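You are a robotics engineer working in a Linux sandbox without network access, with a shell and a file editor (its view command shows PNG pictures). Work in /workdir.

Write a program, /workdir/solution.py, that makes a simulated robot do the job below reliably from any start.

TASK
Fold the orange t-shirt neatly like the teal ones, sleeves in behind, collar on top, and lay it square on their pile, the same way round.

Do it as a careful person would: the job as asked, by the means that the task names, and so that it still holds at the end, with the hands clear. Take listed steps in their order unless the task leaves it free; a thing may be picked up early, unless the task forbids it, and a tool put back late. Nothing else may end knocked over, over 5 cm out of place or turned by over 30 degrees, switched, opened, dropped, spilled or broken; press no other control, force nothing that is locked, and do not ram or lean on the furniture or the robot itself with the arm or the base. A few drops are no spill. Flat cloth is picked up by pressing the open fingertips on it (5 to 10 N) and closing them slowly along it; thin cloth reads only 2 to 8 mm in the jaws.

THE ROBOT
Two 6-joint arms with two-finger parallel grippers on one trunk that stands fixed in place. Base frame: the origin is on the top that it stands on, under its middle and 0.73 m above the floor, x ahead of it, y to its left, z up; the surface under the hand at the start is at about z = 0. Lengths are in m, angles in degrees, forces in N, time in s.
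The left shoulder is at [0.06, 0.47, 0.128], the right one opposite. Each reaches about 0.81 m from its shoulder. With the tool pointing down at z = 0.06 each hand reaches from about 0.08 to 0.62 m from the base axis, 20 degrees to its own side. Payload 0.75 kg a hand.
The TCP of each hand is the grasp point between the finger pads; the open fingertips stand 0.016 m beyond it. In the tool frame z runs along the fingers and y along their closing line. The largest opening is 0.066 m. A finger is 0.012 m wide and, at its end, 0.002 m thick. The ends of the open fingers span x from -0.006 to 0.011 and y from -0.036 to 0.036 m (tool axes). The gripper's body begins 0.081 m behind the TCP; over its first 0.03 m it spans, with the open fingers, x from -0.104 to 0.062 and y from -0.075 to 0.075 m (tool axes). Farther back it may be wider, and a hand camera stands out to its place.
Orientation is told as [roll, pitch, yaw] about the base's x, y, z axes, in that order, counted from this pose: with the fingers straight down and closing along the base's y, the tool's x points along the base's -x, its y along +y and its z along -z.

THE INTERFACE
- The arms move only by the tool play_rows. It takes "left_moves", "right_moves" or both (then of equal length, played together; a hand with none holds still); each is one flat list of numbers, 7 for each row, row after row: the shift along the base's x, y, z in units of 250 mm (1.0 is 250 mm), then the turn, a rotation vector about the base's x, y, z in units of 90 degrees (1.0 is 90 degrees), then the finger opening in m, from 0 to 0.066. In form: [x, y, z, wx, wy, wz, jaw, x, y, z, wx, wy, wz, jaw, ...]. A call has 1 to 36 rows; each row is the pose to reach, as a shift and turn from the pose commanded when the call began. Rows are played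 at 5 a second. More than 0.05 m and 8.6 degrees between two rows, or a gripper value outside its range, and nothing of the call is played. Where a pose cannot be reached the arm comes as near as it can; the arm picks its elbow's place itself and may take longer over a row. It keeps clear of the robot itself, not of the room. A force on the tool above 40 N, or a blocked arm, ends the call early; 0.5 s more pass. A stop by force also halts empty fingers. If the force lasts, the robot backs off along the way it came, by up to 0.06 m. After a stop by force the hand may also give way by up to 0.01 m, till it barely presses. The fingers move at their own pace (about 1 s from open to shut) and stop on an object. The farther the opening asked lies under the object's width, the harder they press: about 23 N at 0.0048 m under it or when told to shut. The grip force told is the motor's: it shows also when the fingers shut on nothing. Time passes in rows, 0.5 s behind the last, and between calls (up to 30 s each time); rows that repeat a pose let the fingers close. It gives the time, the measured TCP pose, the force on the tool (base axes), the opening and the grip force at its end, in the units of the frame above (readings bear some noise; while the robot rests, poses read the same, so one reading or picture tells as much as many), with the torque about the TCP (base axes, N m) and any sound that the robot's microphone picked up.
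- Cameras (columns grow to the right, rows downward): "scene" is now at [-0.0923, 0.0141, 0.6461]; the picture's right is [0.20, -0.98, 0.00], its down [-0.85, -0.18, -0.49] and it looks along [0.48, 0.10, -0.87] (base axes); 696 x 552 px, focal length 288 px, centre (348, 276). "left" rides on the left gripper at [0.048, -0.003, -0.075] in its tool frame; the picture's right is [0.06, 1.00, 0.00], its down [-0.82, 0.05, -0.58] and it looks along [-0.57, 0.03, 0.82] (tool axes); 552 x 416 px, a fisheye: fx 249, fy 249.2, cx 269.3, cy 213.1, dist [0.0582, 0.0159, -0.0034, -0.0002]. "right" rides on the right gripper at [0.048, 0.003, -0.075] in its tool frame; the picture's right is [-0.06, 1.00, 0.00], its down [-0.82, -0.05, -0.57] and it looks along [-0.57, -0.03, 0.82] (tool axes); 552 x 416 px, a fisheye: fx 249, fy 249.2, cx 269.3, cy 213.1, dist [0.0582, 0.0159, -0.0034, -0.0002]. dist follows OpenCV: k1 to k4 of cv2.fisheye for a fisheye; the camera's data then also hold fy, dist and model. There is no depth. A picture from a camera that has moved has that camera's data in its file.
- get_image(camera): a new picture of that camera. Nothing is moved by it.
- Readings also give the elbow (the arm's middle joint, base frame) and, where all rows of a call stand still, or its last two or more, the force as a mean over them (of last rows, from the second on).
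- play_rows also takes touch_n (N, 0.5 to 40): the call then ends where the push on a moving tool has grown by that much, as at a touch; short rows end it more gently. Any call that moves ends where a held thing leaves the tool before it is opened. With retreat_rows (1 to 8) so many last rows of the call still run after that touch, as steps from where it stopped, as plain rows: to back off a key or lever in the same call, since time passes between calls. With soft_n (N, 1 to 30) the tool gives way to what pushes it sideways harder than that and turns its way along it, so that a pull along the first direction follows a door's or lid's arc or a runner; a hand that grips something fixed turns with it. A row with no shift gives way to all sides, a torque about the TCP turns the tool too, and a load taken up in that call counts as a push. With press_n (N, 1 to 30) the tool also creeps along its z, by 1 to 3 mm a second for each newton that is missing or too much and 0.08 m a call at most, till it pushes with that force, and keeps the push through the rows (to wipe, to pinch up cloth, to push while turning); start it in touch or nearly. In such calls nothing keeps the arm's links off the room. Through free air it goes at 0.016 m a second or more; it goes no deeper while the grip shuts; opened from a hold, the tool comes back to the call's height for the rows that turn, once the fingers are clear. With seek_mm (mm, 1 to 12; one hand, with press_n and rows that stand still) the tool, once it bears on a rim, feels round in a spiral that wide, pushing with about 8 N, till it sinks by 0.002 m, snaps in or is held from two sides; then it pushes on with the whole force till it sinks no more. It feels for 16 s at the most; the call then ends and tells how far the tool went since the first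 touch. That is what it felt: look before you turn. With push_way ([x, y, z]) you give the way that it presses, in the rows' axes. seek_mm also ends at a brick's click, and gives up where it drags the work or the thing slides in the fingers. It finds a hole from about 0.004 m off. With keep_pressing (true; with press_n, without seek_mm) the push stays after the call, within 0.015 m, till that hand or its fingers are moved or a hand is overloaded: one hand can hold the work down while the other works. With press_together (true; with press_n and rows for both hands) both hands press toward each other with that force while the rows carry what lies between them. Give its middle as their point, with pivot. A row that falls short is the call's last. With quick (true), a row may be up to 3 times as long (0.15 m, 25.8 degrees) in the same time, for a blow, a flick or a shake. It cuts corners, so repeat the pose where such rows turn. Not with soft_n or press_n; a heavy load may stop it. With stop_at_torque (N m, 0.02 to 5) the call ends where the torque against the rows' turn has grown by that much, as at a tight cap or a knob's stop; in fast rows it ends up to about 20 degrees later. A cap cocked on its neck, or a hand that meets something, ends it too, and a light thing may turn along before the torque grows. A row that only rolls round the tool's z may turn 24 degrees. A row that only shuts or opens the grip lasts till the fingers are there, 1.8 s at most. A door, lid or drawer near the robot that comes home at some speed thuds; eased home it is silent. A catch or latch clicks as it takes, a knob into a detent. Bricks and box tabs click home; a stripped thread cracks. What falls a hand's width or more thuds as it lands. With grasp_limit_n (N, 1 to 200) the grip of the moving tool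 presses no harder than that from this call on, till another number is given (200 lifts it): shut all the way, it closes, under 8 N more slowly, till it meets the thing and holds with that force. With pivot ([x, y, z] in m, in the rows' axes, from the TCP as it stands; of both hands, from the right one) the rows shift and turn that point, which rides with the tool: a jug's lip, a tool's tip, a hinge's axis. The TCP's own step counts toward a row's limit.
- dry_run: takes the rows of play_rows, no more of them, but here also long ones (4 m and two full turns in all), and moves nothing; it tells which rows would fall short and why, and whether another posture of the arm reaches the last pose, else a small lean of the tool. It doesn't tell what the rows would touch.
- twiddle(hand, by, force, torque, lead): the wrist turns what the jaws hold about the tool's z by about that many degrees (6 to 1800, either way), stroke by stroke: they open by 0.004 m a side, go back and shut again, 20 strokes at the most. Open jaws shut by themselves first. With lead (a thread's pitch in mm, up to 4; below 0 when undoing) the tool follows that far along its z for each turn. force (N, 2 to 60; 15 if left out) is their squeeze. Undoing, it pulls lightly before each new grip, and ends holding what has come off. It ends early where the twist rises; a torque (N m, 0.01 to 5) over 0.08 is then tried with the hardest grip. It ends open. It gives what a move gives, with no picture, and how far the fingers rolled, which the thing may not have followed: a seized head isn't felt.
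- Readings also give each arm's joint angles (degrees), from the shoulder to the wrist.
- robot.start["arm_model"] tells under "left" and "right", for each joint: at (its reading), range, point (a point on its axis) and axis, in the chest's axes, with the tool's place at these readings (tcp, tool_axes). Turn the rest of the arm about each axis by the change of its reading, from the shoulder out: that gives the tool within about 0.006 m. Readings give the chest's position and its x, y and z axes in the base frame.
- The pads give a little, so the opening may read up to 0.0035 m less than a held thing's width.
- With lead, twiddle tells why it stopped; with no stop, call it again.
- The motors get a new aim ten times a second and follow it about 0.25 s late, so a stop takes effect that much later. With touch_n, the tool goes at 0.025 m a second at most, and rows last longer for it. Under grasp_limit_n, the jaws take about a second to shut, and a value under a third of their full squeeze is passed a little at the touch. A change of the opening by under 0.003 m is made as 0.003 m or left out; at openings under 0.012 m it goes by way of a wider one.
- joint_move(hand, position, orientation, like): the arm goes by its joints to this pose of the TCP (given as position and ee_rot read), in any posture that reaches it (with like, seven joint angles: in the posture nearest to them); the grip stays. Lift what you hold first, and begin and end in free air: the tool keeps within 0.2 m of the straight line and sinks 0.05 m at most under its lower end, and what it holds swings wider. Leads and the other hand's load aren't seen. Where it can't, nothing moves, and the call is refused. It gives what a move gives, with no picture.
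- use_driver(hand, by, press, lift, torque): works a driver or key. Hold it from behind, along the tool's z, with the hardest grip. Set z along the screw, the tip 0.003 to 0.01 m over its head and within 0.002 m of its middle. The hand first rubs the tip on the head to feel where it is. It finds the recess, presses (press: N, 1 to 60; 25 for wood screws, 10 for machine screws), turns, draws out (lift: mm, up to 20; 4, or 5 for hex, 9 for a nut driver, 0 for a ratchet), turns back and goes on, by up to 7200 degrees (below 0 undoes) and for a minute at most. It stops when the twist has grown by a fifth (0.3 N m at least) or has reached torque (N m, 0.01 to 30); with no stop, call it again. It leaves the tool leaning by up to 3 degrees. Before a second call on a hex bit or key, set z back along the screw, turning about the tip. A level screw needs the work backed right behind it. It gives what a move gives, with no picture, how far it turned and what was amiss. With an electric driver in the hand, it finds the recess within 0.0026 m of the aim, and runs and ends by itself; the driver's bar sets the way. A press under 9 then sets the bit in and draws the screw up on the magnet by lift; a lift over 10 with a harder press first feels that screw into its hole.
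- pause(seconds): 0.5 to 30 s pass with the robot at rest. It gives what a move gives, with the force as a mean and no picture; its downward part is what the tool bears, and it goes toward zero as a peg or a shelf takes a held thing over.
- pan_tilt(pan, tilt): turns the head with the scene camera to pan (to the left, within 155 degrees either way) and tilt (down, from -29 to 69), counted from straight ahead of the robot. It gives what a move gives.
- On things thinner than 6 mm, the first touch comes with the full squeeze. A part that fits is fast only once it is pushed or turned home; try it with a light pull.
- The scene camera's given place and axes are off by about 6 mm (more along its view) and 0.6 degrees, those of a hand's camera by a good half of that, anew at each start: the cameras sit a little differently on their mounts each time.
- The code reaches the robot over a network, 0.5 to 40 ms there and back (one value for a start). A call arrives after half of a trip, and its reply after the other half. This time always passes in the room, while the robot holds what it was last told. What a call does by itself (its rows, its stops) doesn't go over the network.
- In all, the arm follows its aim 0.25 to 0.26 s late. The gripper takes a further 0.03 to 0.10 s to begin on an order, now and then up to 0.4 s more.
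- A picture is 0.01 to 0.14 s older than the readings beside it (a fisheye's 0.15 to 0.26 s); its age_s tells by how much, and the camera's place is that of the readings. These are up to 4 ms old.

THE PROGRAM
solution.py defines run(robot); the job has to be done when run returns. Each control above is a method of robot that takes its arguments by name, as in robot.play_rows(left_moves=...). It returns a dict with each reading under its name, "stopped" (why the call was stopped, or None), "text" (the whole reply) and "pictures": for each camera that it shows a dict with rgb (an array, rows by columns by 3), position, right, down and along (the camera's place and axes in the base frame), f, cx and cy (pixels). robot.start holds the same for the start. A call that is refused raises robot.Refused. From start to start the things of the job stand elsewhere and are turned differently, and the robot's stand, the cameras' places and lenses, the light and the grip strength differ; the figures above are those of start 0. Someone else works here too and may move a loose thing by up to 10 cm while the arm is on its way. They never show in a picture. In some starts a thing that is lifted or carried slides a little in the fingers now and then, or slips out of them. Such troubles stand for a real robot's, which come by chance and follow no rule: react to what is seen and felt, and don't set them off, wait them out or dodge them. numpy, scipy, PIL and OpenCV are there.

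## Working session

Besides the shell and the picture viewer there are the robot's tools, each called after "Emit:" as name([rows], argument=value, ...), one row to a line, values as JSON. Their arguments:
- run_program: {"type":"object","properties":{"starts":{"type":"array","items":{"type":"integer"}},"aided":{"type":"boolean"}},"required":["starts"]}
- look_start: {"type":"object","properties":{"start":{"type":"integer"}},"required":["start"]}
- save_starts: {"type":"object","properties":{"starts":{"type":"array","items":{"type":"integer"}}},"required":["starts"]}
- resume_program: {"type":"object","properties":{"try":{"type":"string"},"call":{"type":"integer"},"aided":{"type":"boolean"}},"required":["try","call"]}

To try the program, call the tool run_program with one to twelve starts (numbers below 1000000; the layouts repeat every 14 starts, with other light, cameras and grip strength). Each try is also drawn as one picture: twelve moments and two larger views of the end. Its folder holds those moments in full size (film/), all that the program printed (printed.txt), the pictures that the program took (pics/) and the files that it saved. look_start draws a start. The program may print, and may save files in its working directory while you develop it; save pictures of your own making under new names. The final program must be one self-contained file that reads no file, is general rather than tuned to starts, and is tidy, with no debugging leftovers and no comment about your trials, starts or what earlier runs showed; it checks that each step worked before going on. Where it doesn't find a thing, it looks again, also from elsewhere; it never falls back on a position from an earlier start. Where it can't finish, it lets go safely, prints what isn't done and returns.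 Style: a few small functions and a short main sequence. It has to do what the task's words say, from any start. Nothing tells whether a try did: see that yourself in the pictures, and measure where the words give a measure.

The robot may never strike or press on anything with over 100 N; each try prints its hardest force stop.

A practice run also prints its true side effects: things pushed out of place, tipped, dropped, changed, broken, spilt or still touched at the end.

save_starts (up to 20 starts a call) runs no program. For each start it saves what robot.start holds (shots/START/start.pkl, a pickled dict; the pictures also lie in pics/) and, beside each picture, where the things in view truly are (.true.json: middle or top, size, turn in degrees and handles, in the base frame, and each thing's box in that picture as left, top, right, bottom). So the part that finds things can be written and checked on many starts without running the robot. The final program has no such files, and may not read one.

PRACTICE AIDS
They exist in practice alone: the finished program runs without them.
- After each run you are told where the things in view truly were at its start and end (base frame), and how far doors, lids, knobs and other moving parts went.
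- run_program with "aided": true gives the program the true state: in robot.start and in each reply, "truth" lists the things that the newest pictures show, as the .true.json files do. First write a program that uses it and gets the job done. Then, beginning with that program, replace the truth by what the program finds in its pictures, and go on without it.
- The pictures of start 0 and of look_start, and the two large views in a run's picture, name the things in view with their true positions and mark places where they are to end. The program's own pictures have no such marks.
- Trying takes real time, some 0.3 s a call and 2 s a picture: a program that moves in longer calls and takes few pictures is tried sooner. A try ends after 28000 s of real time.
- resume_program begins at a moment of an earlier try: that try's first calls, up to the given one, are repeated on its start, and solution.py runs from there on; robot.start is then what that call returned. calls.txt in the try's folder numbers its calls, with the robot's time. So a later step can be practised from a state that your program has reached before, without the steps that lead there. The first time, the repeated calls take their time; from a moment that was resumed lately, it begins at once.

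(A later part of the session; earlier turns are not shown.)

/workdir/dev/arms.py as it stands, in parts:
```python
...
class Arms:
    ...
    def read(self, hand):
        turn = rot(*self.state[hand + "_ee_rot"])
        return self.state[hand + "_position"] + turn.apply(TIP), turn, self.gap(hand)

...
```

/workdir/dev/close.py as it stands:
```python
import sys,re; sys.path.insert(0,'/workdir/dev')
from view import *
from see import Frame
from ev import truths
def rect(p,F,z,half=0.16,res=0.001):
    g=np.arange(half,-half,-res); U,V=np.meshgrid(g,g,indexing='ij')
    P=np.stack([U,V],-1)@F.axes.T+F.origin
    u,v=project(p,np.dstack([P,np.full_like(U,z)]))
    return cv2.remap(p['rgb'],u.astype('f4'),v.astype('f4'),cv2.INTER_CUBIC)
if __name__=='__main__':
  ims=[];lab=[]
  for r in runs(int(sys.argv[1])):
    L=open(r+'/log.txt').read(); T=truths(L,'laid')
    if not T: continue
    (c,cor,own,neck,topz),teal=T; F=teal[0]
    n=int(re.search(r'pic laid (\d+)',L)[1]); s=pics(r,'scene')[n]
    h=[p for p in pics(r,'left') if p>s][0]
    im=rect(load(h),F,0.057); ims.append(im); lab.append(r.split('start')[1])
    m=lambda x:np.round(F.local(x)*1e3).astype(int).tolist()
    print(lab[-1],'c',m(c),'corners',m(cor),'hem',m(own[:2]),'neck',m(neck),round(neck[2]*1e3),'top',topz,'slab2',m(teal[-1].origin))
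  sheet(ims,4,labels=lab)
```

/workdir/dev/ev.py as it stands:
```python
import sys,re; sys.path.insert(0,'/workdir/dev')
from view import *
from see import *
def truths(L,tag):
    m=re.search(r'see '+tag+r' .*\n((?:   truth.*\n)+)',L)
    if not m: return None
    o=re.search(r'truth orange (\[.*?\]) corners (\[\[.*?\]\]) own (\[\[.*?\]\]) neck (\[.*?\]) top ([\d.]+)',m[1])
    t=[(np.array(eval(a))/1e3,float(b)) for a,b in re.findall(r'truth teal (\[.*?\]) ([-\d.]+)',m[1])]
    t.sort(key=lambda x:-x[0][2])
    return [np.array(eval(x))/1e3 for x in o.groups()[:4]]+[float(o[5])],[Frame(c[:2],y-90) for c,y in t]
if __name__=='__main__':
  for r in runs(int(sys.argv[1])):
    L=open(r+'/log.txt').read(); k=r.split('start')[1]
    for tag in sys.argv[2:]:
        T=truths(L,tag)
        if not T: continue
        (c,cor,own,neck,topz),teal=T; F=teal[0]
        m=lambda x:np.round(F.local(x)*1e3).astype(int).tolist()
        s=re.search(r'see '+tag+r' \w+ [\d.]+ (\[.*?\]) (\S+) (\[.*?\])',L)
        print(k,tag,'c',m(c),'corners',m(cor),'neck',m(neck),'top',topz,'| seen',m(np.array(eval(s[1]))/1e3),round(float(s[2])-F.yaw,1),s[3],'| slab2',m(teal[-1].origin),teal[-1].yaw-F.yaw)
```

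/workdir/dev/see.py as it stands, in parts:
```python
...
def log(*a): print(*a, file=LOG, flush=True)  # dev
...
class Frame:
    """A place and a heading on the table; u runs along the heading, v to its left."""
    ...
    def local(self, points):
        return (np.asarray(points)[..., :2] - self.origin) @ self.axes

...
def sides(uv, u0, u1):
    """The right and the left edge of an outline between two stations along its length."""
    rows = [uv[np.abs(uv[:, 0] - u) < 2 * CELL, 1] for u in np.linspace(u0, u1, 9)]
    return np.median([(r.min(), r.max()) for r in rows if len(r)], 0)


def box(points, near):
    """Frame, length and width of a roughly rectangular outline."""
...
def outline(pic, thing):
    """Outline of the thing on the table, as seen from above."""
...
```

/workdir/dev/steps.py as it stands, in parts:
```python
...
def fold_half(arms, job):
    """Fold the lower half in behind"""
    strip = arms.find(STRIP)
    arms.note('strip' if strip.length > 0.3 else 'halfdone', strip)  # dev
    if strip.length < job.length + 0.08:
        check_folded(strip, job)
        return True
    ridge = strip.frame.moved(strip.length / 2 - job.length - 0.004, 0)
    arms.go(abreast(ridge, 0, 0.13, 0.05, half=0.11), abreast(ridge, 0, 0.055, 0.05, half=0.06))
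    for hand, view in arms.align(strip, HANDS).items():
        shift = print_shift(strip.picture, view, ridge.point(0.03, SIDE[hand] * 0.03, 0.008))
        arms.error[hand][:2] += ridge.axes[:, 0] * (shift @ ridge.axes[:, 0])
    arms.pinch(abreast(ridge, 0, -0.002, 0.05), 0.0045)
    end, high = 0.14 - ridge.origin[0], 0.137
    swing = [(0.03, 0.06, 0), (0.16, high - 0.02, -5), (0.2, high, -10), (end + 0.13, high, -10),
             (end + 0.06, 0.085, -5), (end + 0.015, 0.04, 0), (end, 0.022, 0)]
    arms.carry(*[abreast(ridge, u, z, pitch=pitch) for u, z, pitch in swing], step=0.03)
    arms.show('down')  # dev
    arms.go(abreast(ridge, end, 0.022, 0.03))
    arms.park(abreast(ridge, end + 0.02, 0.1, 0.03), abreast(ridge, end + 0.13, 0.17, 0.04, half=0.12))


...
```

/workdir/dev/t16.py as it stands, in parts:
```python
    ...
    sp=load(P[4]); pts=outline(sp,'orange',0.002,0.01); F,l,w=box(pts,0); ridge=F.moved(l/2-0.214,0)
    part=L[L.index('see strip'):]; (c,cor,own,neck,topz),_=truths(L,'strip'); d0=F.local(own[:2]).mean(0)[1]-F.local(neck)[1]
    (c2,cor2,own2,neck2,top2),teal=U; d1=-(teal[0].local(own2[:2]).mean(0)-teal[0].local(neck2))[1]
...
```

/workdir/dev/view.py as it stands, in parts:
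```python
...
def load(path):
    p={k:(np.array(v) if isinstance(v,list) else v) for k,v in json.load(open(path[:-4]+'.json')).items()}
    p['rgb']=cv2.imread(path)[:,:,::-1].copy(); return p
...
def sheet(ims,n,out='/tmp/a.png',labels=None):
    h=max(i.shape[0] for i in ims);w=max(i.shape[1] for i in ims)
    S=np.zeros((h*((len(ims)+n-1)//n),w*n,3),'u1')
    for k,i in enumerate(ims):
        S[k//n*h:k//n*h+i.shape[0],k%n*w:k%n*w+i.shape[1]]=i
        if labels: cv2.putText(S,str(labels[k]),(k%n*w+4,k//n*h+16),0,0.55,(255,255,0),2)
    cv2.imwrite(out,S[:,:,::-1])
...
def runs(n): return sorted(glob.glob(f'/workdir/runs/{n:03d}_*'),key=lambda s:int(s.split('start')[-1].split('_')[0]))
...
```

```bash
cd /workdir && cat > dev/end037.txt <<'E'
145 0.351 0.391 97
146 0.319 0.429 100
147 0.31 0.412 86
148 0.361 0.424 81
149 0.32 0.388 81
150 0.333 0.411 95
151 0.383 0.421 64
152 0.328 0.377 68
153 0.374 0.432 65
154 0.32 0.429 69
155 0.33 0.41 100
156 0.303 0.376 80
E
cat dev/fin.py; python3 dev/fin.py 037; python3 - <<'E'
import numpy as np
# start: slab0(x,y,yaw), slab1(x,y,yaw), orange mid, neck, hem1, hem2, sl1, sl2
D={145:((.33,.392,101),(.351,.391,97),(.357,.388),(.244,.391),(.27,.354),(.256,.391),(.332,.367),(.35,.333)),
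146:((.298,.426,104),(.319,.429,100),(.329,.43),(.219,.414),(.242,.396),(.225,.439),(.309,.376),(.304,.411)),
147:((.286,.418,90),(.31,.412,86),(.32,.406),(.214,.416),(.215,.376),(.219,.436),(.281,.376),(.292,.405)),
148:((.354,.435,86),(.361,.424,81),(.377,.408),(.267,.425),(.269,.407),(.284,.456),(.354,.391),(.405,.37)),
149:((.312,.388,84),(.32,.388,81),(.338,.381),(.238,.417),(.245,.363),(.236,.419),(.295,.336),(.285,.431)),
150:((.342,.417,98),(.333,.411,95),(.346,.416),(.232,.417),(.26,.362),(.245,.416),(.323,.399),(.295,.474)),
151:((.365,.432,73),(.383,.421,64),(.389,.417),(.289,.458),(.28,.441),(.326,.51),(.334,.421),(.374,.475)),
152:((.311,.4,72),(.328,.377,68),(.337,.372),(.242,.437),(.237,.372),(.248,.422),(.315,.381),(.338,.445)),
153:((.356,.444,73),(.374,.432,65),(.385,.423),(.293,.477),(.278,.448),(.305,.503),(.349,.412),(.375,.483)),
154:((.311,.426,71),(.32,.429,69),(.331,.419),(.232,.467),(.231,.417),(.248,.479),(.275,.407),(.306,.482)),
155:((.305,.4,111),(.33,.41,100),(.352,.404),(.239,.385),(.267,.368),(.262,.454),(.305,.35),(.309,.399)),
156:((.283,.381,84),(.303,.376,80),(.314,.373),(.211,.395),(.206,.355),(.214,.421),(.262,.34),(.299,.371))}
for k,(a,b,*P) in D.items():
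    y=np.radians(b[2]-90); R=np.array([[np.cos(y),-np.sin(y)],[np.sin(y),np.cos(y)]])
    L=np.round((np.array(P)-b[:2])@R*1e3).astype(int)
    d=L[0]-L[1]
    print(k,'pile moved',round(np.hypot(a[0]-b[0],a[1]-b[1])*1e3),b[2]-a[2],'mid',L[0],'neck',L[1],'axis',round(np.degrees(np.arctan2(d[1],d[0]))),'hem',L[2],L[3],'sleeves',L[4],L[5])
E
```

```text
import sys,re; sys.path.insert(0,'/workdir/dev')
from view import *
import see
from see import Frame
from close import rect
n=int(sys.argv[1]); T={}
for l in open(f'/workdir/dev/end{n:03d}.txt'):
    a=l.split(); T[a[0]]=list(map(float,a[1:]))
ims=[];lab=[]
for r in runs(n):
    s=r.split('start')[-1]
    if s not in T: continue
    x,y,yaw=T[s][:3]; F=Frame([x,y],yaw-90)
    p=load(pics(r,'scene')[-1]); res=0.001; half=0.18
    im=rect(p,F,0.055,half,res).copy()
    px=lambda u,v:(int((half-v)/res),int((half-u)/res))
    cv2.rectangle(im,px(.1145,.0945),px(-.1145,-.0945),(255,255,255),1)
    cv2.rectangle(im,px(.1395,.1195),px(-.1395,-.1195),(255,0,0),1)
    pts=see.outline(p,see.LAID); uv=F.local(pts); f,L,W=see.box(pts,F.yaw)
    print(s,'u',np.round([uv[:,0].min()*1e3,uv[:,0].max()*1e3]),'v',np.round([uv[:,1].min()*1e3,uv[:,1].max()*1e3]),'box',np.round(F.offset(f)*[1e3,1e3,1]),round(L*1e3),round(W*1e3))
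    ims.append(im);lab.append(s)
sheet(ims,4,'/tmp/b.png',labels=lab)
145 u [-125.  103.] v [-110.   86.] box [-11.  -9.   1.] 226 186
146 u [-114.  116.] v [-100.   88.] box [ 0. -5.  2.] 226 179
147 u [-109.  106.] v [-109.   97.] box [-2. -2.  1.] 213 190
148 u [-114.  103.] v [-108.   64.] box [ -5. -19.   0.] 215 155
149 u [-105.  120.] v [-108.   99.] box [ 8. -2. -1.] 223 194
150 u [-101.  143.] v [-108.  102.] box [18.  2.  4.] 240 196
151 u [-121.  105.] v [-82. 117.] box [-9. 15. -3.] 221 187
152 u [-127.   92.] v [-118.   72.] box [-17. -19.   1.] 217 181
153 u [-112.  111.] v [-105.   87.] box [-0. -7. -1.] 218 181
154 u [-105.  121.] v [-102.  106.] box [ 8. -1. -1.] 222 198
155 u [-118.  118.] v [-110.   83.] box [ -0. -18.  -1.] 233 172
156 u [-103.  115.] v [-116.   93.] box [  5. -12.   1.] 213 193
145 pile moved 21 -4 mid [ 6 -4] neck [-106   13] axis -9 hem [-85 -27] [-94  12] sleeves [-22 -22] [ -8 -57]
146 pile moved 21 -4 mid [10 -1] neck [-101    3] axis -2 hem [-82 -19] [-91  26] sleeves [-19 -50] [-18 -15]
147 pile moved 25 -4 mid [10 -5] neck [-96  -3] axis -1 hem [-92 -43] [-92  18] sleeves [-26 -38] [-17  -8]
148 pile moved 13 -5 mid [ 18 -13] neck [-93 -14] axis 1 hem [-88 -31] [-81  20] sleeves [ -2 -34] [ 52 -46]
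149 pile moved 8 -3 mid [19 -4] neck [-86  16] axis -11 hem [-70 -36] [-88  17] sleeves [-17 -55] [-41  37]
150 pile moved 11 -3 mid [13  4] neck [-100   15] axis -6 hem [-77 -42] [-87  13] sleeves [-11 -11] [-32  66]
151 pile moved 21 -9 mid [ 7 -1] neck [-101   -8] axis 4 hem [-101  -27] [-90  55] sleeves [-44 -21] [-32  45]
152 pile moved 29 -4 mid [10 -1] neck [-102   23] axis -12 hem [-83 -39] [-91  12] sleeves [-14  -1] [-16  67]
153 pile moved 22 -8 mid [14 -4] neck [-92   7] axis -6 hem [-94 -26] [-93  35] sleeves [-14 -29] [-21  47]
154 pile moved 9 -2 mid [14 -5] neck [-96   4] axis -5 hem [-79 -43] [-85  21] sleeves [-34 -37] [-32  44]
155 pile moved 27 -11 mid [ 21 -10] neck [-94  -9] axis 0 hem [-69 -30] [-59  55] sleeves [-35 -55] [-23  -7]
156 pile moved 21 -4 mid [11 -1] neck [-94   3] axis -2 hem [-92 -38] [-95  29] sleeves [-34 -43] [-3 -6]
```

View /tmp/b.png

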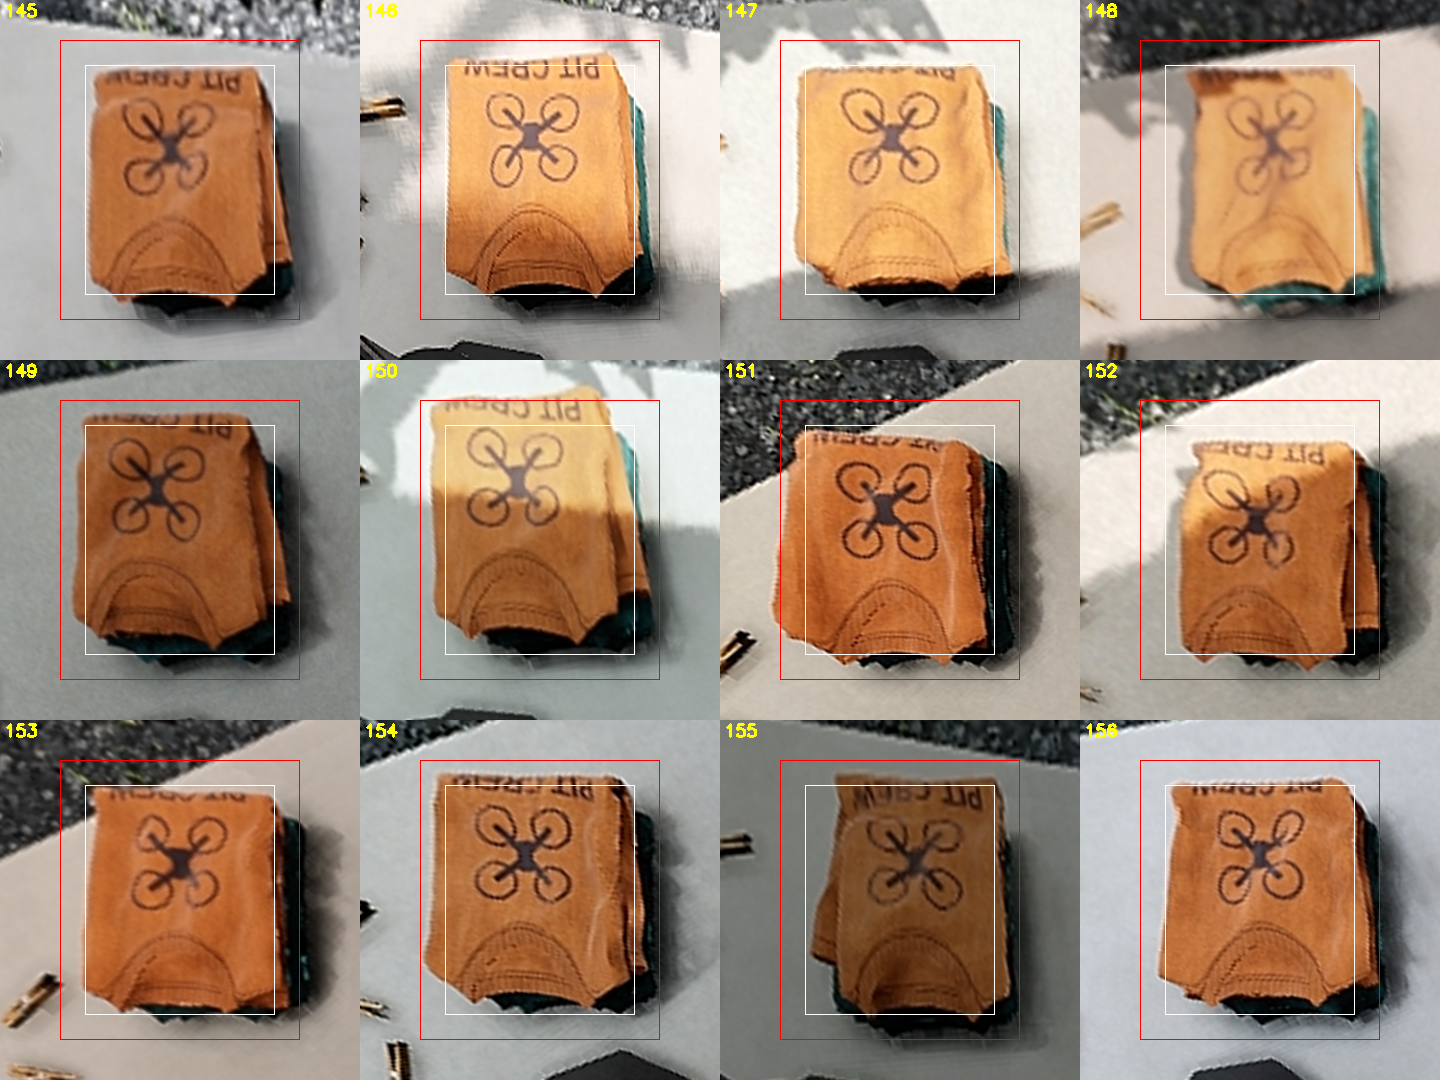

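```bash
cd /workdir && cat dev/view.py; cat dev/close.py | head -30; cat dev/stages.py; ls runs/037_start152/pics | grep png | tr '\n' ' '; cat runs/037_start152/calls.txt | awk '{printf "%s:%s:%s ",$1,$2,substr($4,1,3)}'
```

```text
import cv2,numpy as np,json,glob,sys,os
def load(path):
    p={k:(np.array(v) if isinstance(v,list) else v) for k,v in json.load(open(path[:-4]+'.json')).items()}
    p['rgb']=cv2.imread(path)[:,:,::-1].copy(); return p
def project(p,P):
    d=P-p['position']
    x,y,z=d@p['right'],d@p['down'],d@p['along']
    if p.get('model')=='fisheye':
        r=np.hypot(x,y)+1e-9;th=np.arctan2(r,z);k=p['dist']
        td=th*(1+k[0]*th**2+k[1]*th**4+k[2]*th**6+k[3]*th**8)
        return p['cx']+p['f']*td*x/r,p['cy']+p['fy']*td*y/r
    return p['cx']+p['f']*x/z,p['cy']+p['f']*y/z
def top(p,x0,x1,y0,y1,z,res=0.001):
    xs=x1-res*np.arange(round((x1-x0)/res));ys=y1-res*np.arange(round((y1-y0)/res))
    X,Y=np.meshgrid(xs,ys,indexing='ij')
    u,v=project(p,np.stack([X,Y,np.full_like(X,z)],-1))
    return cv2.remap(p['rgb'],u.astype('f4'),v.astype('f4'),cv2.INTER_CUBIC)
def sheet(ims,n,out='/tmp/a.png',labels=None):
    h=max(i.shape[0] for i in ims);w=max(i.shape[1] for i in ims)
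    S=np.zeros((h*((len(ims)+n-1)//n),w*n,3),'u1')
    for k,i in enumerate(ims):
        S[k//n*h:k//n*h+i.shape[0],k%n*w:k%n*w+i.shape[1]]=i
        if labels: cv2.putText(S,str(labels[k]),(k%n*w+4,k//n*h+16),0,0.55,(255,255,0),2)
    cv2.imwrite(out,S[:,:,::-1])
def pics(run,cam): return sorted(glob.glob(f'{run}/pics/*_{cam}.png'))
def runs(n): return sorted(glob.glob(f'/workdir/runs/{n:03d}_*'),key=lambda s:int(s.split('start')[-1].split('_')[0]))
def small(i,f): return cv2.resize(i,None,fx=f,fy=f,interpolation=cv2.INTER_AREA)
import sys,re; sys.path.insert(0,'/workdir/dev')
from view import *
from see import Frame
from ev import truths
def rect(p,F,z,half=0.16,res=0.001):
    g=np.arange(half,-half,-res); U,V=np.meshgrid(g,g,indexing='ij')
    P=np.stack([U,V],-1)@F.axes.T+F.origin
    u,v=project(p,np.dstack([P,np.full_like(U,z)]))
    return cv2.remap(p['rgb'],u.astype('f4'),v.astype('f4'),cv2.INTER_CUBIC)
if __name__=='__main__':
  ims=[];lab=[]
  for r in runs(int(sys.argv[1])):
    L=open(r+'/log.txt').read(); T=truths(L,'laid')
    if not T: continue
    (c,cor,own,neck,topz),teal=T; F=teal[0]
    n=int(re.search(r'pic laid (\d+)',L)[1]); s=pics(r,'scene')[n]
    h=[p for p in pics(r,'left') if p>s][0]
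    im=rect(load(h),F,0.057); ims.append(im); lab.append(r.split('start')[1])
    m=lambda x:np.round(F.local(x)*1e3).astype(int).tolist()
    print(lab[-1],'c',m(c),'corners',m(cor),'hem',m(own[:2]),'neck',m(neck),round(neck[2]*1e3),'top',topz,'slab2',m(teal[-1].origin))
  sheet(ims,4,labels=lab)
import sys; sys.path.insert(0,'/workdir/dev')
from view import *
import re
def crop(path,c,z,half=0.17,res=0.0015): return top(load(path),c[0]-half,c[0]+half,c[1]-half,c[1]+half,z,res)
def pic_of(r,L,tag,i=0):
    m=re.findall(r'   pic '+tag+r' (\d+)',L); P=pics(r,'scene')
    return P[int(m[i])] if m else None
if __name__=='__main__':
    n=int(sys.argv[1]); a,b=int(sys.argv[2]),int(sys.argv[3]); ims=[];lab=[]
    for r in runs(n)[a:b]:
        k=r.split('start')[1]; L=open(r+'/log.txt').read()
        def c(tag,i=0):
            m=re.findall(r'see '+tag+r' \w+ [\d.]+ \[(-?\d+), (-?\d+)\]',L); return np.array(m[i],float)/1e3 if m else np.array([0.3,0.1])
        for tag,cc,z,h,res in (('strip',c('strip'),0.008,0.25,0.0022),('packet',c('packet'),0.015,0.17,0.0015),('staged',c('staged'),0.015,0.17,0.0015),('drag',c('work')-[0.07,0.04],0.05,0.25,0.0022),('laid',c('work'),0.055,0.17,0.0015),('end',c('end'),0.055,0.17,0.0015)):
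            p=pic_of(r,L,tag)
            ims.append(crop(p,cc,z,h,res) if p else np.zeros((9,9,3),'u1')); lab.append(k+':'+tag)
    sheet(ims,6,labels=lab,out=sys.argv[4] if len(sys.argv)>4 else '/tmp/a.png')
000_left.png 000_right.png 000_scene.png 003_scene.png 004_scene.png 005_scene.png 007_scene.png 008_left.png 009_right.png 018_scene.png 019_scene.png 021_scene.png 022_left.png 023_right.png 032_scene.png 033_scene.png 035_scene.png 036_left.png 037_right.png 047_scene.png 048_scene.png 050_scene.png 051_right.png 057_scene.png 058_scene.png 060_scene.png 061_left.png 066_scene.png 067_scene.png 068_scene.png 069_scene.png 070_scene.png 072_scene.png 073_left.png 074_right.png 082_scene.png 084_scene.png 089_scene.png 090_scene.png 092_scene.png 093_right.png 098_scene.png 100_scene.png 101_left.png 106_scene.png 1:1.4:pla 2:2.6:pan 3:2.6:get 4:2.7:get 5:2.8:get 6:5.8:pla 7:5.8:get 8:5.9:get 9:6.0:get 10:7.9:pla 11:8.6:pla 12:10.9:pla 13:15.5:pla 14:17.5:pla 15:21.3:pla 16:21.3:get 17:21.4:get 18:24.4:pla 19:24.4:get 20:24.5:get 21:24.6:get 22:26.5:pla 23:27.8:pla 24:30.1:pla 25:34.7:pla 26:36.2:pla 27:39.9:pla 28:39.9:get 29:40.0:get 30:43.4:pla 31:43.4:get 32:43.5:get 33:43.6:get 34:46.2:pla 35:47.4:pla 36:50.0:pla 37:55.4:pla 38:56.5:pla 39:60.7:pla 40:60.7:get 41:60.8:get 42:63.2:pla 43:63.2:get 44:63.3:get 45:65.3:pla 46:72.5:pla 47:77.6:pla 48:77.6:get 49:77.7:get 50:81.5:pla 51:81.5:get 52:81.6:get 53:83.2:pla 54:89.2:pla 55:92.6:pla 56:92.7:get 57:92.7:get 58:92.8:get 59:92.9:get 60:93.0:get 61:97.2:pla 62:97.3:get 63:97.4:get 64:97.5:get 65:99.5:pla 66:100.2:pla 67:101.0:pla 68:104.2:pla 69:105.7:pla 70:109.1:pla 71:109.1:get 72:110.2:pla 73:110.2:get 74:111.2:pla 75:112.8:pla 76:118.2:pla 77:118.3:get 78:118.3:get 79:122.4:pla 80:122.4:get 81:122.5:get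 82:124.0:pla 83:127.9:pla 84:132.6:pla 85:132.6:get 86:136.4:pla 87:136.4:get 88:136.5:get 89:138.2:pla 90:142.6:pla 91:145.7:pla 92:145.7:get 
```

```bash
cd /workdir && cat > dev/st2.py <<'E'
import sys,re; sys.path.insert(0,'/workdir/dev')
from view import *
import see
from close import rect
def stages(r):
    P=sorted(glob.glob(r+'/pics/*.png'))[3:]; cam=[p.split('_')[-1][:-4] for p in P]
    pairs=[i for i in range(len(P)-1) if cam[i]=='left' and cam[i+1]=='right' and cam[i-1]=='scene']
    sc=lambda i,k:[P[j] for j in range(i,len(P)) if cam[j]=='scene'][k]
    a,b=pairs[2],pairs[3]
    return dict(strip=P[a-2],half=sc(a,0),staged=P[b-2],held1=sc(b,0),held2=sc(b,1),laid=sc(b,2),end=[p for p,c in zip(P,cam) if c=='scene'][-1],
      turnhand=[P[j] for j in range(a+2,b) if cam[j]=='right'][0])
if __name__=='__main__':
  n=int(sys.argv[1]); want=sys.argv[2:]; ims=[];lab=[]
  for r in runs(n):
    s=r.split('start')[-1]
    if want and s not in want: continue
    S=stages(r)
    for tag,th,z,near,half in (('strip',see.STRIP,0.006,180,0.25),('half',see.PACKET,0.018,180,0.15),('staged',see.PACKET,0.018,30,0.15),('held2',see.LAID,0.055,30,0.15),('laid',see.LAID,0.055,30,0.15)):
        p=load(S[tag]); f,L,W=see.box(see.outline(p,th),near)
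        ims.append(rect(p,f,z,half,half/150)); lab.append(f'{s}:{tag} {L*1e3:.0f}x{W*1e3:.0f}')
  sheet(ims,5,labels=lab)
E
python3 dev/st2.py 37 152 150 149 155 148
```

```text
(no output)
```

View /tmp/a.png

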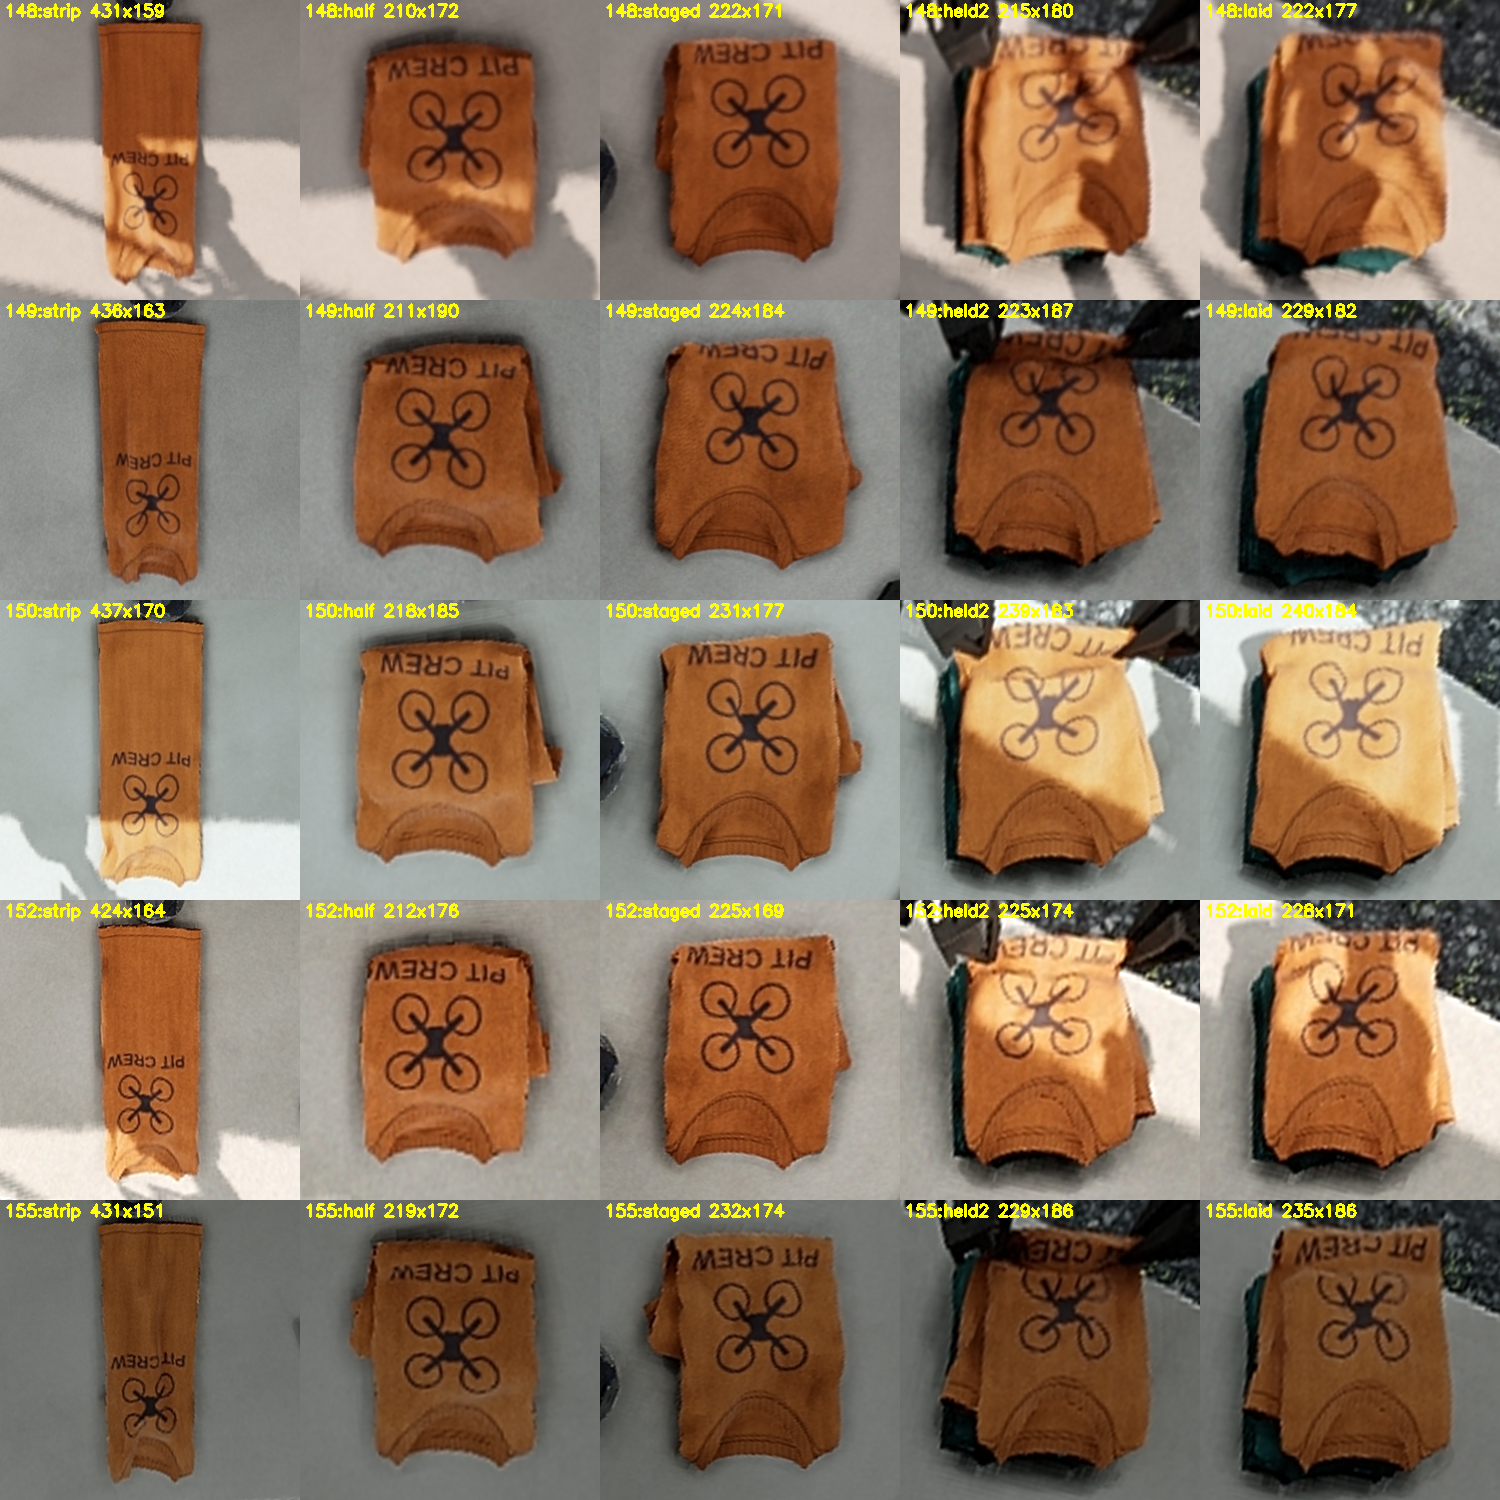

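```bash
cd /workdir && cat > dev/st3.py <<'E'
import sys,re; sys.path.insert(0,'/workdir/dev')
from st2 import *
ims=[];lab=[]
for r in runs(int(sys.argv[1])):
    s=r.split('start')[-1]; S=stages(r)
    p=load(S['strip']); pts=see.outline(p,see.STRIP); f,L,W=see.box(pts,0); uv=f.local(pts)
    st=[-L/2+0.015,-0.15,-0.075,0,0.075,0.13,0.17]
    e=np.array([see.sides(uv,u-0.008,u+0.008) for u in st])
    p2=load(S['half']); pts2=see.outline(p2,see.PACKET); f2,L2,W2=see.box(pts2,0); uv2=f2.local(pts2)
    e2=np.array([see.sides(uv2,u-0.005,u+0.005) for u in (-0.085,-0.05,-0.01,0.03,0.065)])
    print(s,'strip w',np.round((e[:,1]-e[:,0])*1e3).astype(int),'mid',np.round(e.mean(1)*1e3).astype(int),'| half w',np.round((e2[:,1]-e2[:,0])*1e3).astype(int))
    ims.append(rect(p,f,0.006,0.25,0.001)[:,130:370]);lab.append(s)
sheet(ims,6,labels=lab)
E
python3 dev/st3.py 37
```

```text
145 strip w [174 170 168 164 160 160 160] mid [ 0  0  0  0 -1  1  1] | half w [169 173 189 169 169]
146 strip w [173 169 166 166 163 165 165] mid [1 0 0 0 1 2 1] | half w [169 175 184 181 179]
147 strip w [180 181 179 178 175 172 173] mid [ 2  0  0 -1 -1  1  3] | half w [178 186 192 196 192]
148 strip w [174 164 162 160 152 152 148] mid [-2 -1 -1  0  1 -1  1] | half w [166 170 177 166 158]
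149 strip w [186 174 169 163 159 157 153] mid [-1 -1 -1  0  0  2  3] | half w [166 181 191 206 188]
150 strip w [177 174 172 169 168 166 164] mid [ 0  1  0  1 -1  2  3] | half w [172 180 190 196 177]
151 strip w [192 188 180 178 174 170 168] mid [ 1  1  1 -1 -1 -1 -1] | half w [177 182 190 192 192]
152 strip w [173 169 167 166 162 155 155] mid [ 0  1 -1  1  0  3  3] | half w [165 175 189 171 165]
153 strip w [185 186 186 182 178 176 172] mid [-1  1  0  0  0  1  1] | half w [174 179 184 188 181]
154 strip w [190 182 178 178 176 176 180] mid [-1 -1  0 -1  1  3  0] | half w [175 186 195 197 189]
155 strip w [174 170 162 151 150 146 146] mid [ 0  0 -1  0 -1 -1  1] | half w [167 181 187 163 161]
156 strip w [178 174 174 174 177 176 176] mid [-1  1  0  0 -2  0 -1] | half w [176 186 194 192 192]
```

View /tmp/a.png

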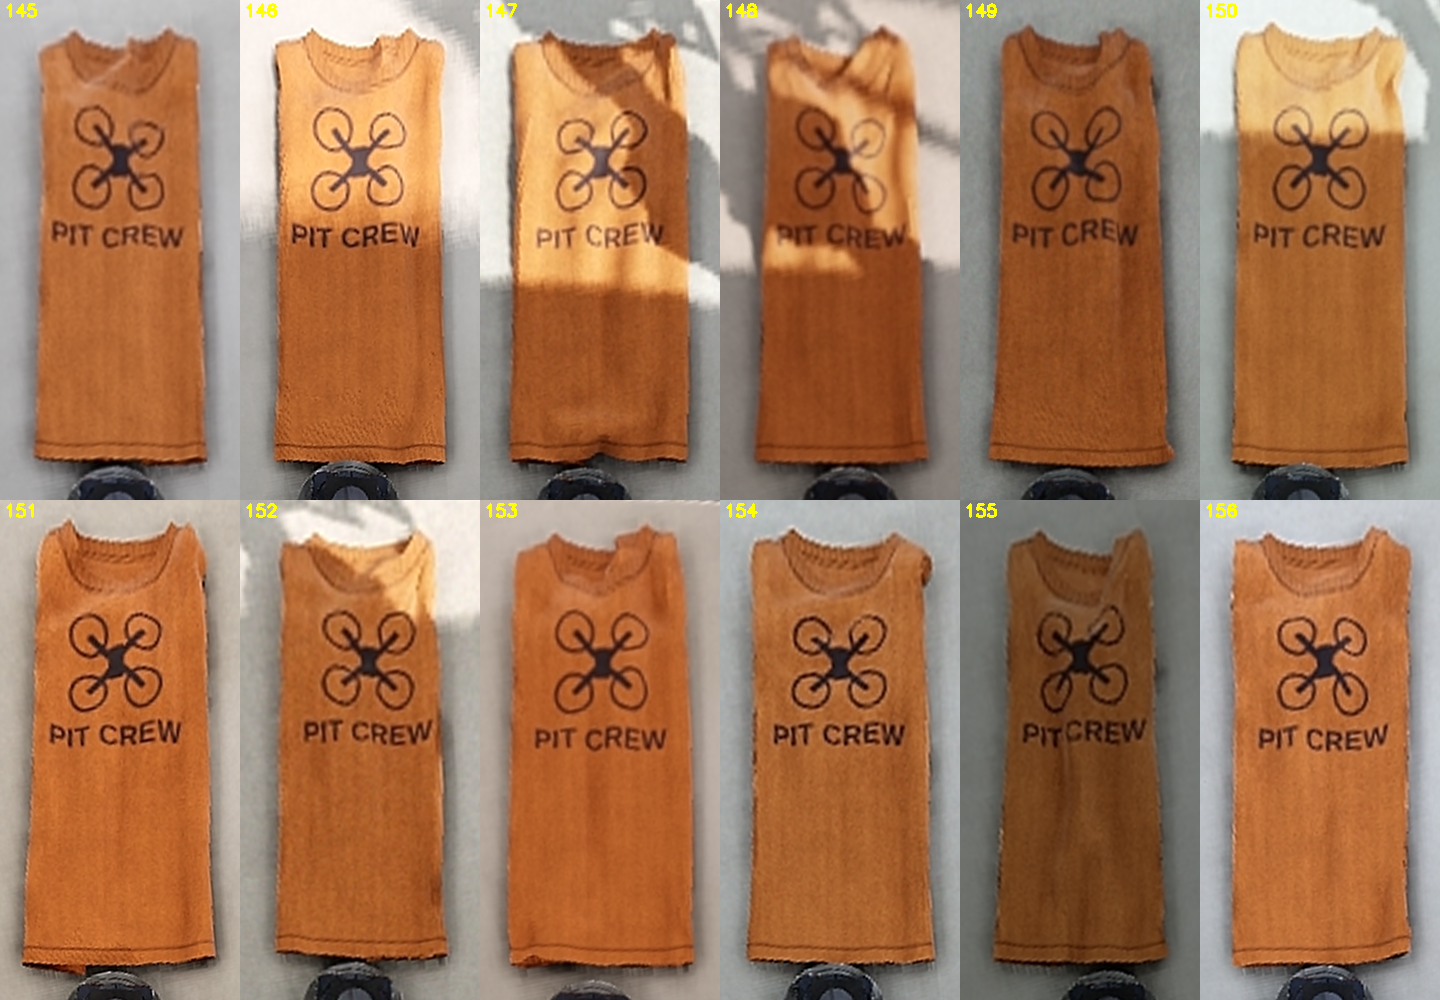

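```bash
cd /workdir && cat dev/ev.py | head -30; grep -n "taper" dev/steps_0*.py | cut -c1-150 | head -20; cat > dev/sk.py <<'E'
import sys,re; sys.path.insert(0,'/workdir/dev')
from view import *
from see import Frame
from ev import truths
def fr(L,tag):
    m=re.findall(r'see '+tag+r' \w+ [\d.]+ \[(-?\d+), (-?\d+)\] ([-0-9.]+)',L)[0]; return Frame(np.array(m[:2],float)/1e3,float(m[2]))
A=[]
for n in map(int,sys.argv[1:]):
  for r in runs(n):
    L=open(r+'/log.txt').read()
    if 'TROUBLE fold' in L or 'see halfdone' not in L: continue
    out=[]
    for tag in ('strip','halfdone','laid'):
        T=truths(L,tag)
        if not T: out.append(np.nan); continue
        (c,cor,own,neck,topz),teal=T; F=fr(L,tag); own=np.array(own)
        d=F.local(neck)[1]-F.local(own[:2]).mean(0)[1]
        out.append(d*1e3*(-1 if tag=='laid' else 1))
    seg=L[L.index('see strip'):L.index('see halfdone')]
    pr=[eval(x)[0] for x in re.findall(r'print (\[.*?\])',seg)]
    gaps=re.findall(r'shut .*?tip=\[(\d+).*?gap=([0-9.]+)',seg)
    A.append([out[1]-out[0],out[2]-out[0]])
    print(r.split('/')[-1],'skew',np.round(A[-1]),'print',pr,gaps)
A=np.array(A); print(np.nanmean(A,0),np.nanstd(A,0),len(A))
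E
python3 dev/sk.py 23 33 35 36
```

```text
import sys,re; sys.path.insert(0,'/workdir/dev')
from view import *
from see import *
def truths(L,tag):
    m=re.search(r'see '+tag+r' .*\n((?:   truth.*\n)+)',L)
    if not m: return None
    o=re.search(r'truth orange (\[.*?\]) corners (\[\[.*?\]\]) own (\[\[.*?\]\]) neck (\[.*?\]) top ([\d.]+)',m[1])
    t=[(np.array(eval(a))/1e3,float(b)) for a,b in re.findall(r'truth teal (\[.*?\]) ([-\d.]+)',m[1])]
    t.sort(key=lambda x:-x[0][2])
    return [np.array(eval(x))/1e3 for x in o.groups()[:4]]+[float(o[5])],[Frame(c[:2],y-90) for c,y in t]
if __name__=='__main__':
  for r in runs(int(sys.argv[1])):
    L=open(r+'/log.txt').read(); k=r.split('start')[1]
    for tag in sys.argv[2:]:
        T=truths(L,tag)
        if not T: continue
        (c,cor,own,neck,topz),teal=T; F=teal[0]
        m=lambda x:np.round(F.local(x)*1e3).astype(int).tolist()
        s=re.search(r'see '+tag+r' \w+ [\d.]+ (\[.*?\]) (\S+) (\[.*?\])',L)
        print(k,tag,'c',m(c),'corners',m(cor),'neck',m(neck),'top',topz,'| seen',m(np.array(eval(s[1]))/1e3),round(float(s[2])-F.yaw,1),s[3],'| slab2',m(teal[-1].origin),teal[-1].yaw-F.yaw)
dev/steps_014.py:20:def fold_side(arms, side, width, first, taper):
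dev/steps_014.py:24:    line = frame.moved(-length / 2, v - side * taper, side * np.degrees(taper / (length - 0.065)))
dev/steps_014.py:152:    W, taper = [(0.17, 0.009), (0.165, 0.006)][k // 2 % 2]
dev/steps_014.py:153:    log(k, R, H, D, HT, W, taper)
dev/steps_014.py:158:        fold_side(arms, 1, W, True, taper)
dev/steps_014.py:159:        fold_side(arms, -1, W, False, taper * 1.3)
dev/steps_015.py:20:def fold_side(arms, side, width, first, taper):
dev/steps_015.py:29:    line = frame.moved(-length / 2, v - side * taper, side * np.degrees(taper / (length - 0.065)))
dev/steps_015.py:153:    W, taper = 0.174, 0.008
dev/steps_015.py:154:    log(k, R, H, D, HT, W, taper)
dev/steps_015.py:159:        fold_side(arms, 1, W, True, taper)
dev/steps_015.py:160:        fold_side(arms, -1, W, False, taper * 1.25)
dev/steps_016.py:20:def fold_side(arms, side, width, first, taper):
dev/steps_016.py:29:    line = frame.moved(-length / 2, v - side * taper, side * np.degrees(taper / (length - 0.065)))
dev/steps_016.py:160:    W, taper = 0.172, 0.008
dev/steps_016.py:162:    log(k, R, H, D, HT, W, taper, sense)
dev/steps_016.py:167:        fold_side(arms, 1, W, True, taper)
dev/steps_016.py:168:        fold_side(arms, -1, W, False, taper * 1.25)
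dev/steps_018.py:23:    """The frame along one side's fold from the hem on; it tapers so that the lower half stays hidden."""
dev/steps_018.py:29:    taper = 0.009
023_start103 skew [-23. -11.] print [-6, -9] [('266', '0.007'), ('279', '0.0068')]
023_start104 skew [ 7. -1.] print [11, 18] [('265', '0.0061'), ('268', '0.0065')]
023_start106 skew [ 4. 16.] print [-11, -7] [('272', '0.0064'), ('279', '0.0064')]
023_start107 skew [-1. -2.] print [3, 7] [('275', '0.0069'), ('281', '0.006')]
023_start109 skew [-18.  -4.] print [3, 2] [('270', '0.0073'), ('272', '0.0074')]
023_start110 skew [-11. -11.] print [-2, 0] [('271', '0.0065'), ('279', '0.0061')]
023_start111 skew [0. 4.] print [0, -2] [('284', '0.007'), ('290', '0.0075')]
023_start112 skew [-12.  18.] print [3, 4] [('273', '0.0061'), ('279', '0.0076')]
023_start113 skew [ 1. 11.] print [-8, -4] [('274', '0.0048'), ('276', '0.0067')]
023_start114 skew [-10.  -5.] print [9, 7] [('262', '0.0069'), ('272', '0.003'), ('273', '0.0075')]
023_start115 skew [13. 26.] print [9, 0] [('269', '0.0073'), ('280', '0.0063')]
023_start116 skew [-46. -15.] print [7, 3] [('262', '0.0061'), ('278', '0.0061')]
033_start131 skew [-15.  -3.] print [-13, -19] [('278', '0.0078'), ('289', '0.0081')]
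033_start132 skew [ 2. -3.] print [20, 14] [('261', '0.008'), ('273', '0.008')]
033_start133 skew [-1. 10.] print [-2, -3] [('276', '0.0066'), ('282', '0.0079')]
033_start134 skew [-14.  -2.] print [-2, -10] [('265', '0.0065'), ('274', '0.0072')]
033_start135 skew [ 7. 12.] print [-10, -5] [('284', '0.0059'), ('289', '0.0067')]
033_start136 skew [-23.  -8.] print [1, -6] [('264', '0.0072'), ('271', '0.0065')]
033_start137 skew [ 5. 34.] print [6, 9] [('281', '0.0063'), ('281', '0.0065')]
033_start138 skew [-8.  7.] print [0, 3] [('280', '0.0065'), ('284', '0.0063')]
033_start139 skew [-0. 14.] print [-4, 3] [('282', '0.0064'), ('288', '0.0066')]
033_start141 skew [-12. -14.] print [-14, -14] [('277', '0.0064'), ('281', '0.0067')]
033_start142 skew [-2. -1.] print [-14, -7] [('277', '0.0066'), ('274', '0.0071')]
033_start144 skew [-22.  -0.] print [-1, -4] [('262', '0.0072'), ('273', '0.0065')]
035_start137 skew [-15.  nan] print [5, 10] [('283', '0.0067'), ('282', '0.0075')]
035_start138 skew [-3.  9.] print [1, 5] [('281', '0.0075'), ('288', '0.0075')]
035_start139 skew [-7. -1.] print [-2, 3] [('284', '0.0068'), ('291', '0.0066')]
035_start141 skew [-4.  2.] print [-13, -10] [('276', '0.0069'), ('275', '0.0067')]
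035_start142 skew [ 8. 18.] print [-6, -8] [('275', '0.0075'), ('277', '0.007')]
035_start144 skew [-30. -24.] print [-4, -9] [('265', '0.0072'), ('271', '0.0046')]
036_start137 skew [ -9. -14.] print [6, 4] [('283', '0.0061'), ('293', '0.0075')]
[-7.69352296  2.07844838] [12.44697378 12.76166399] 31
```

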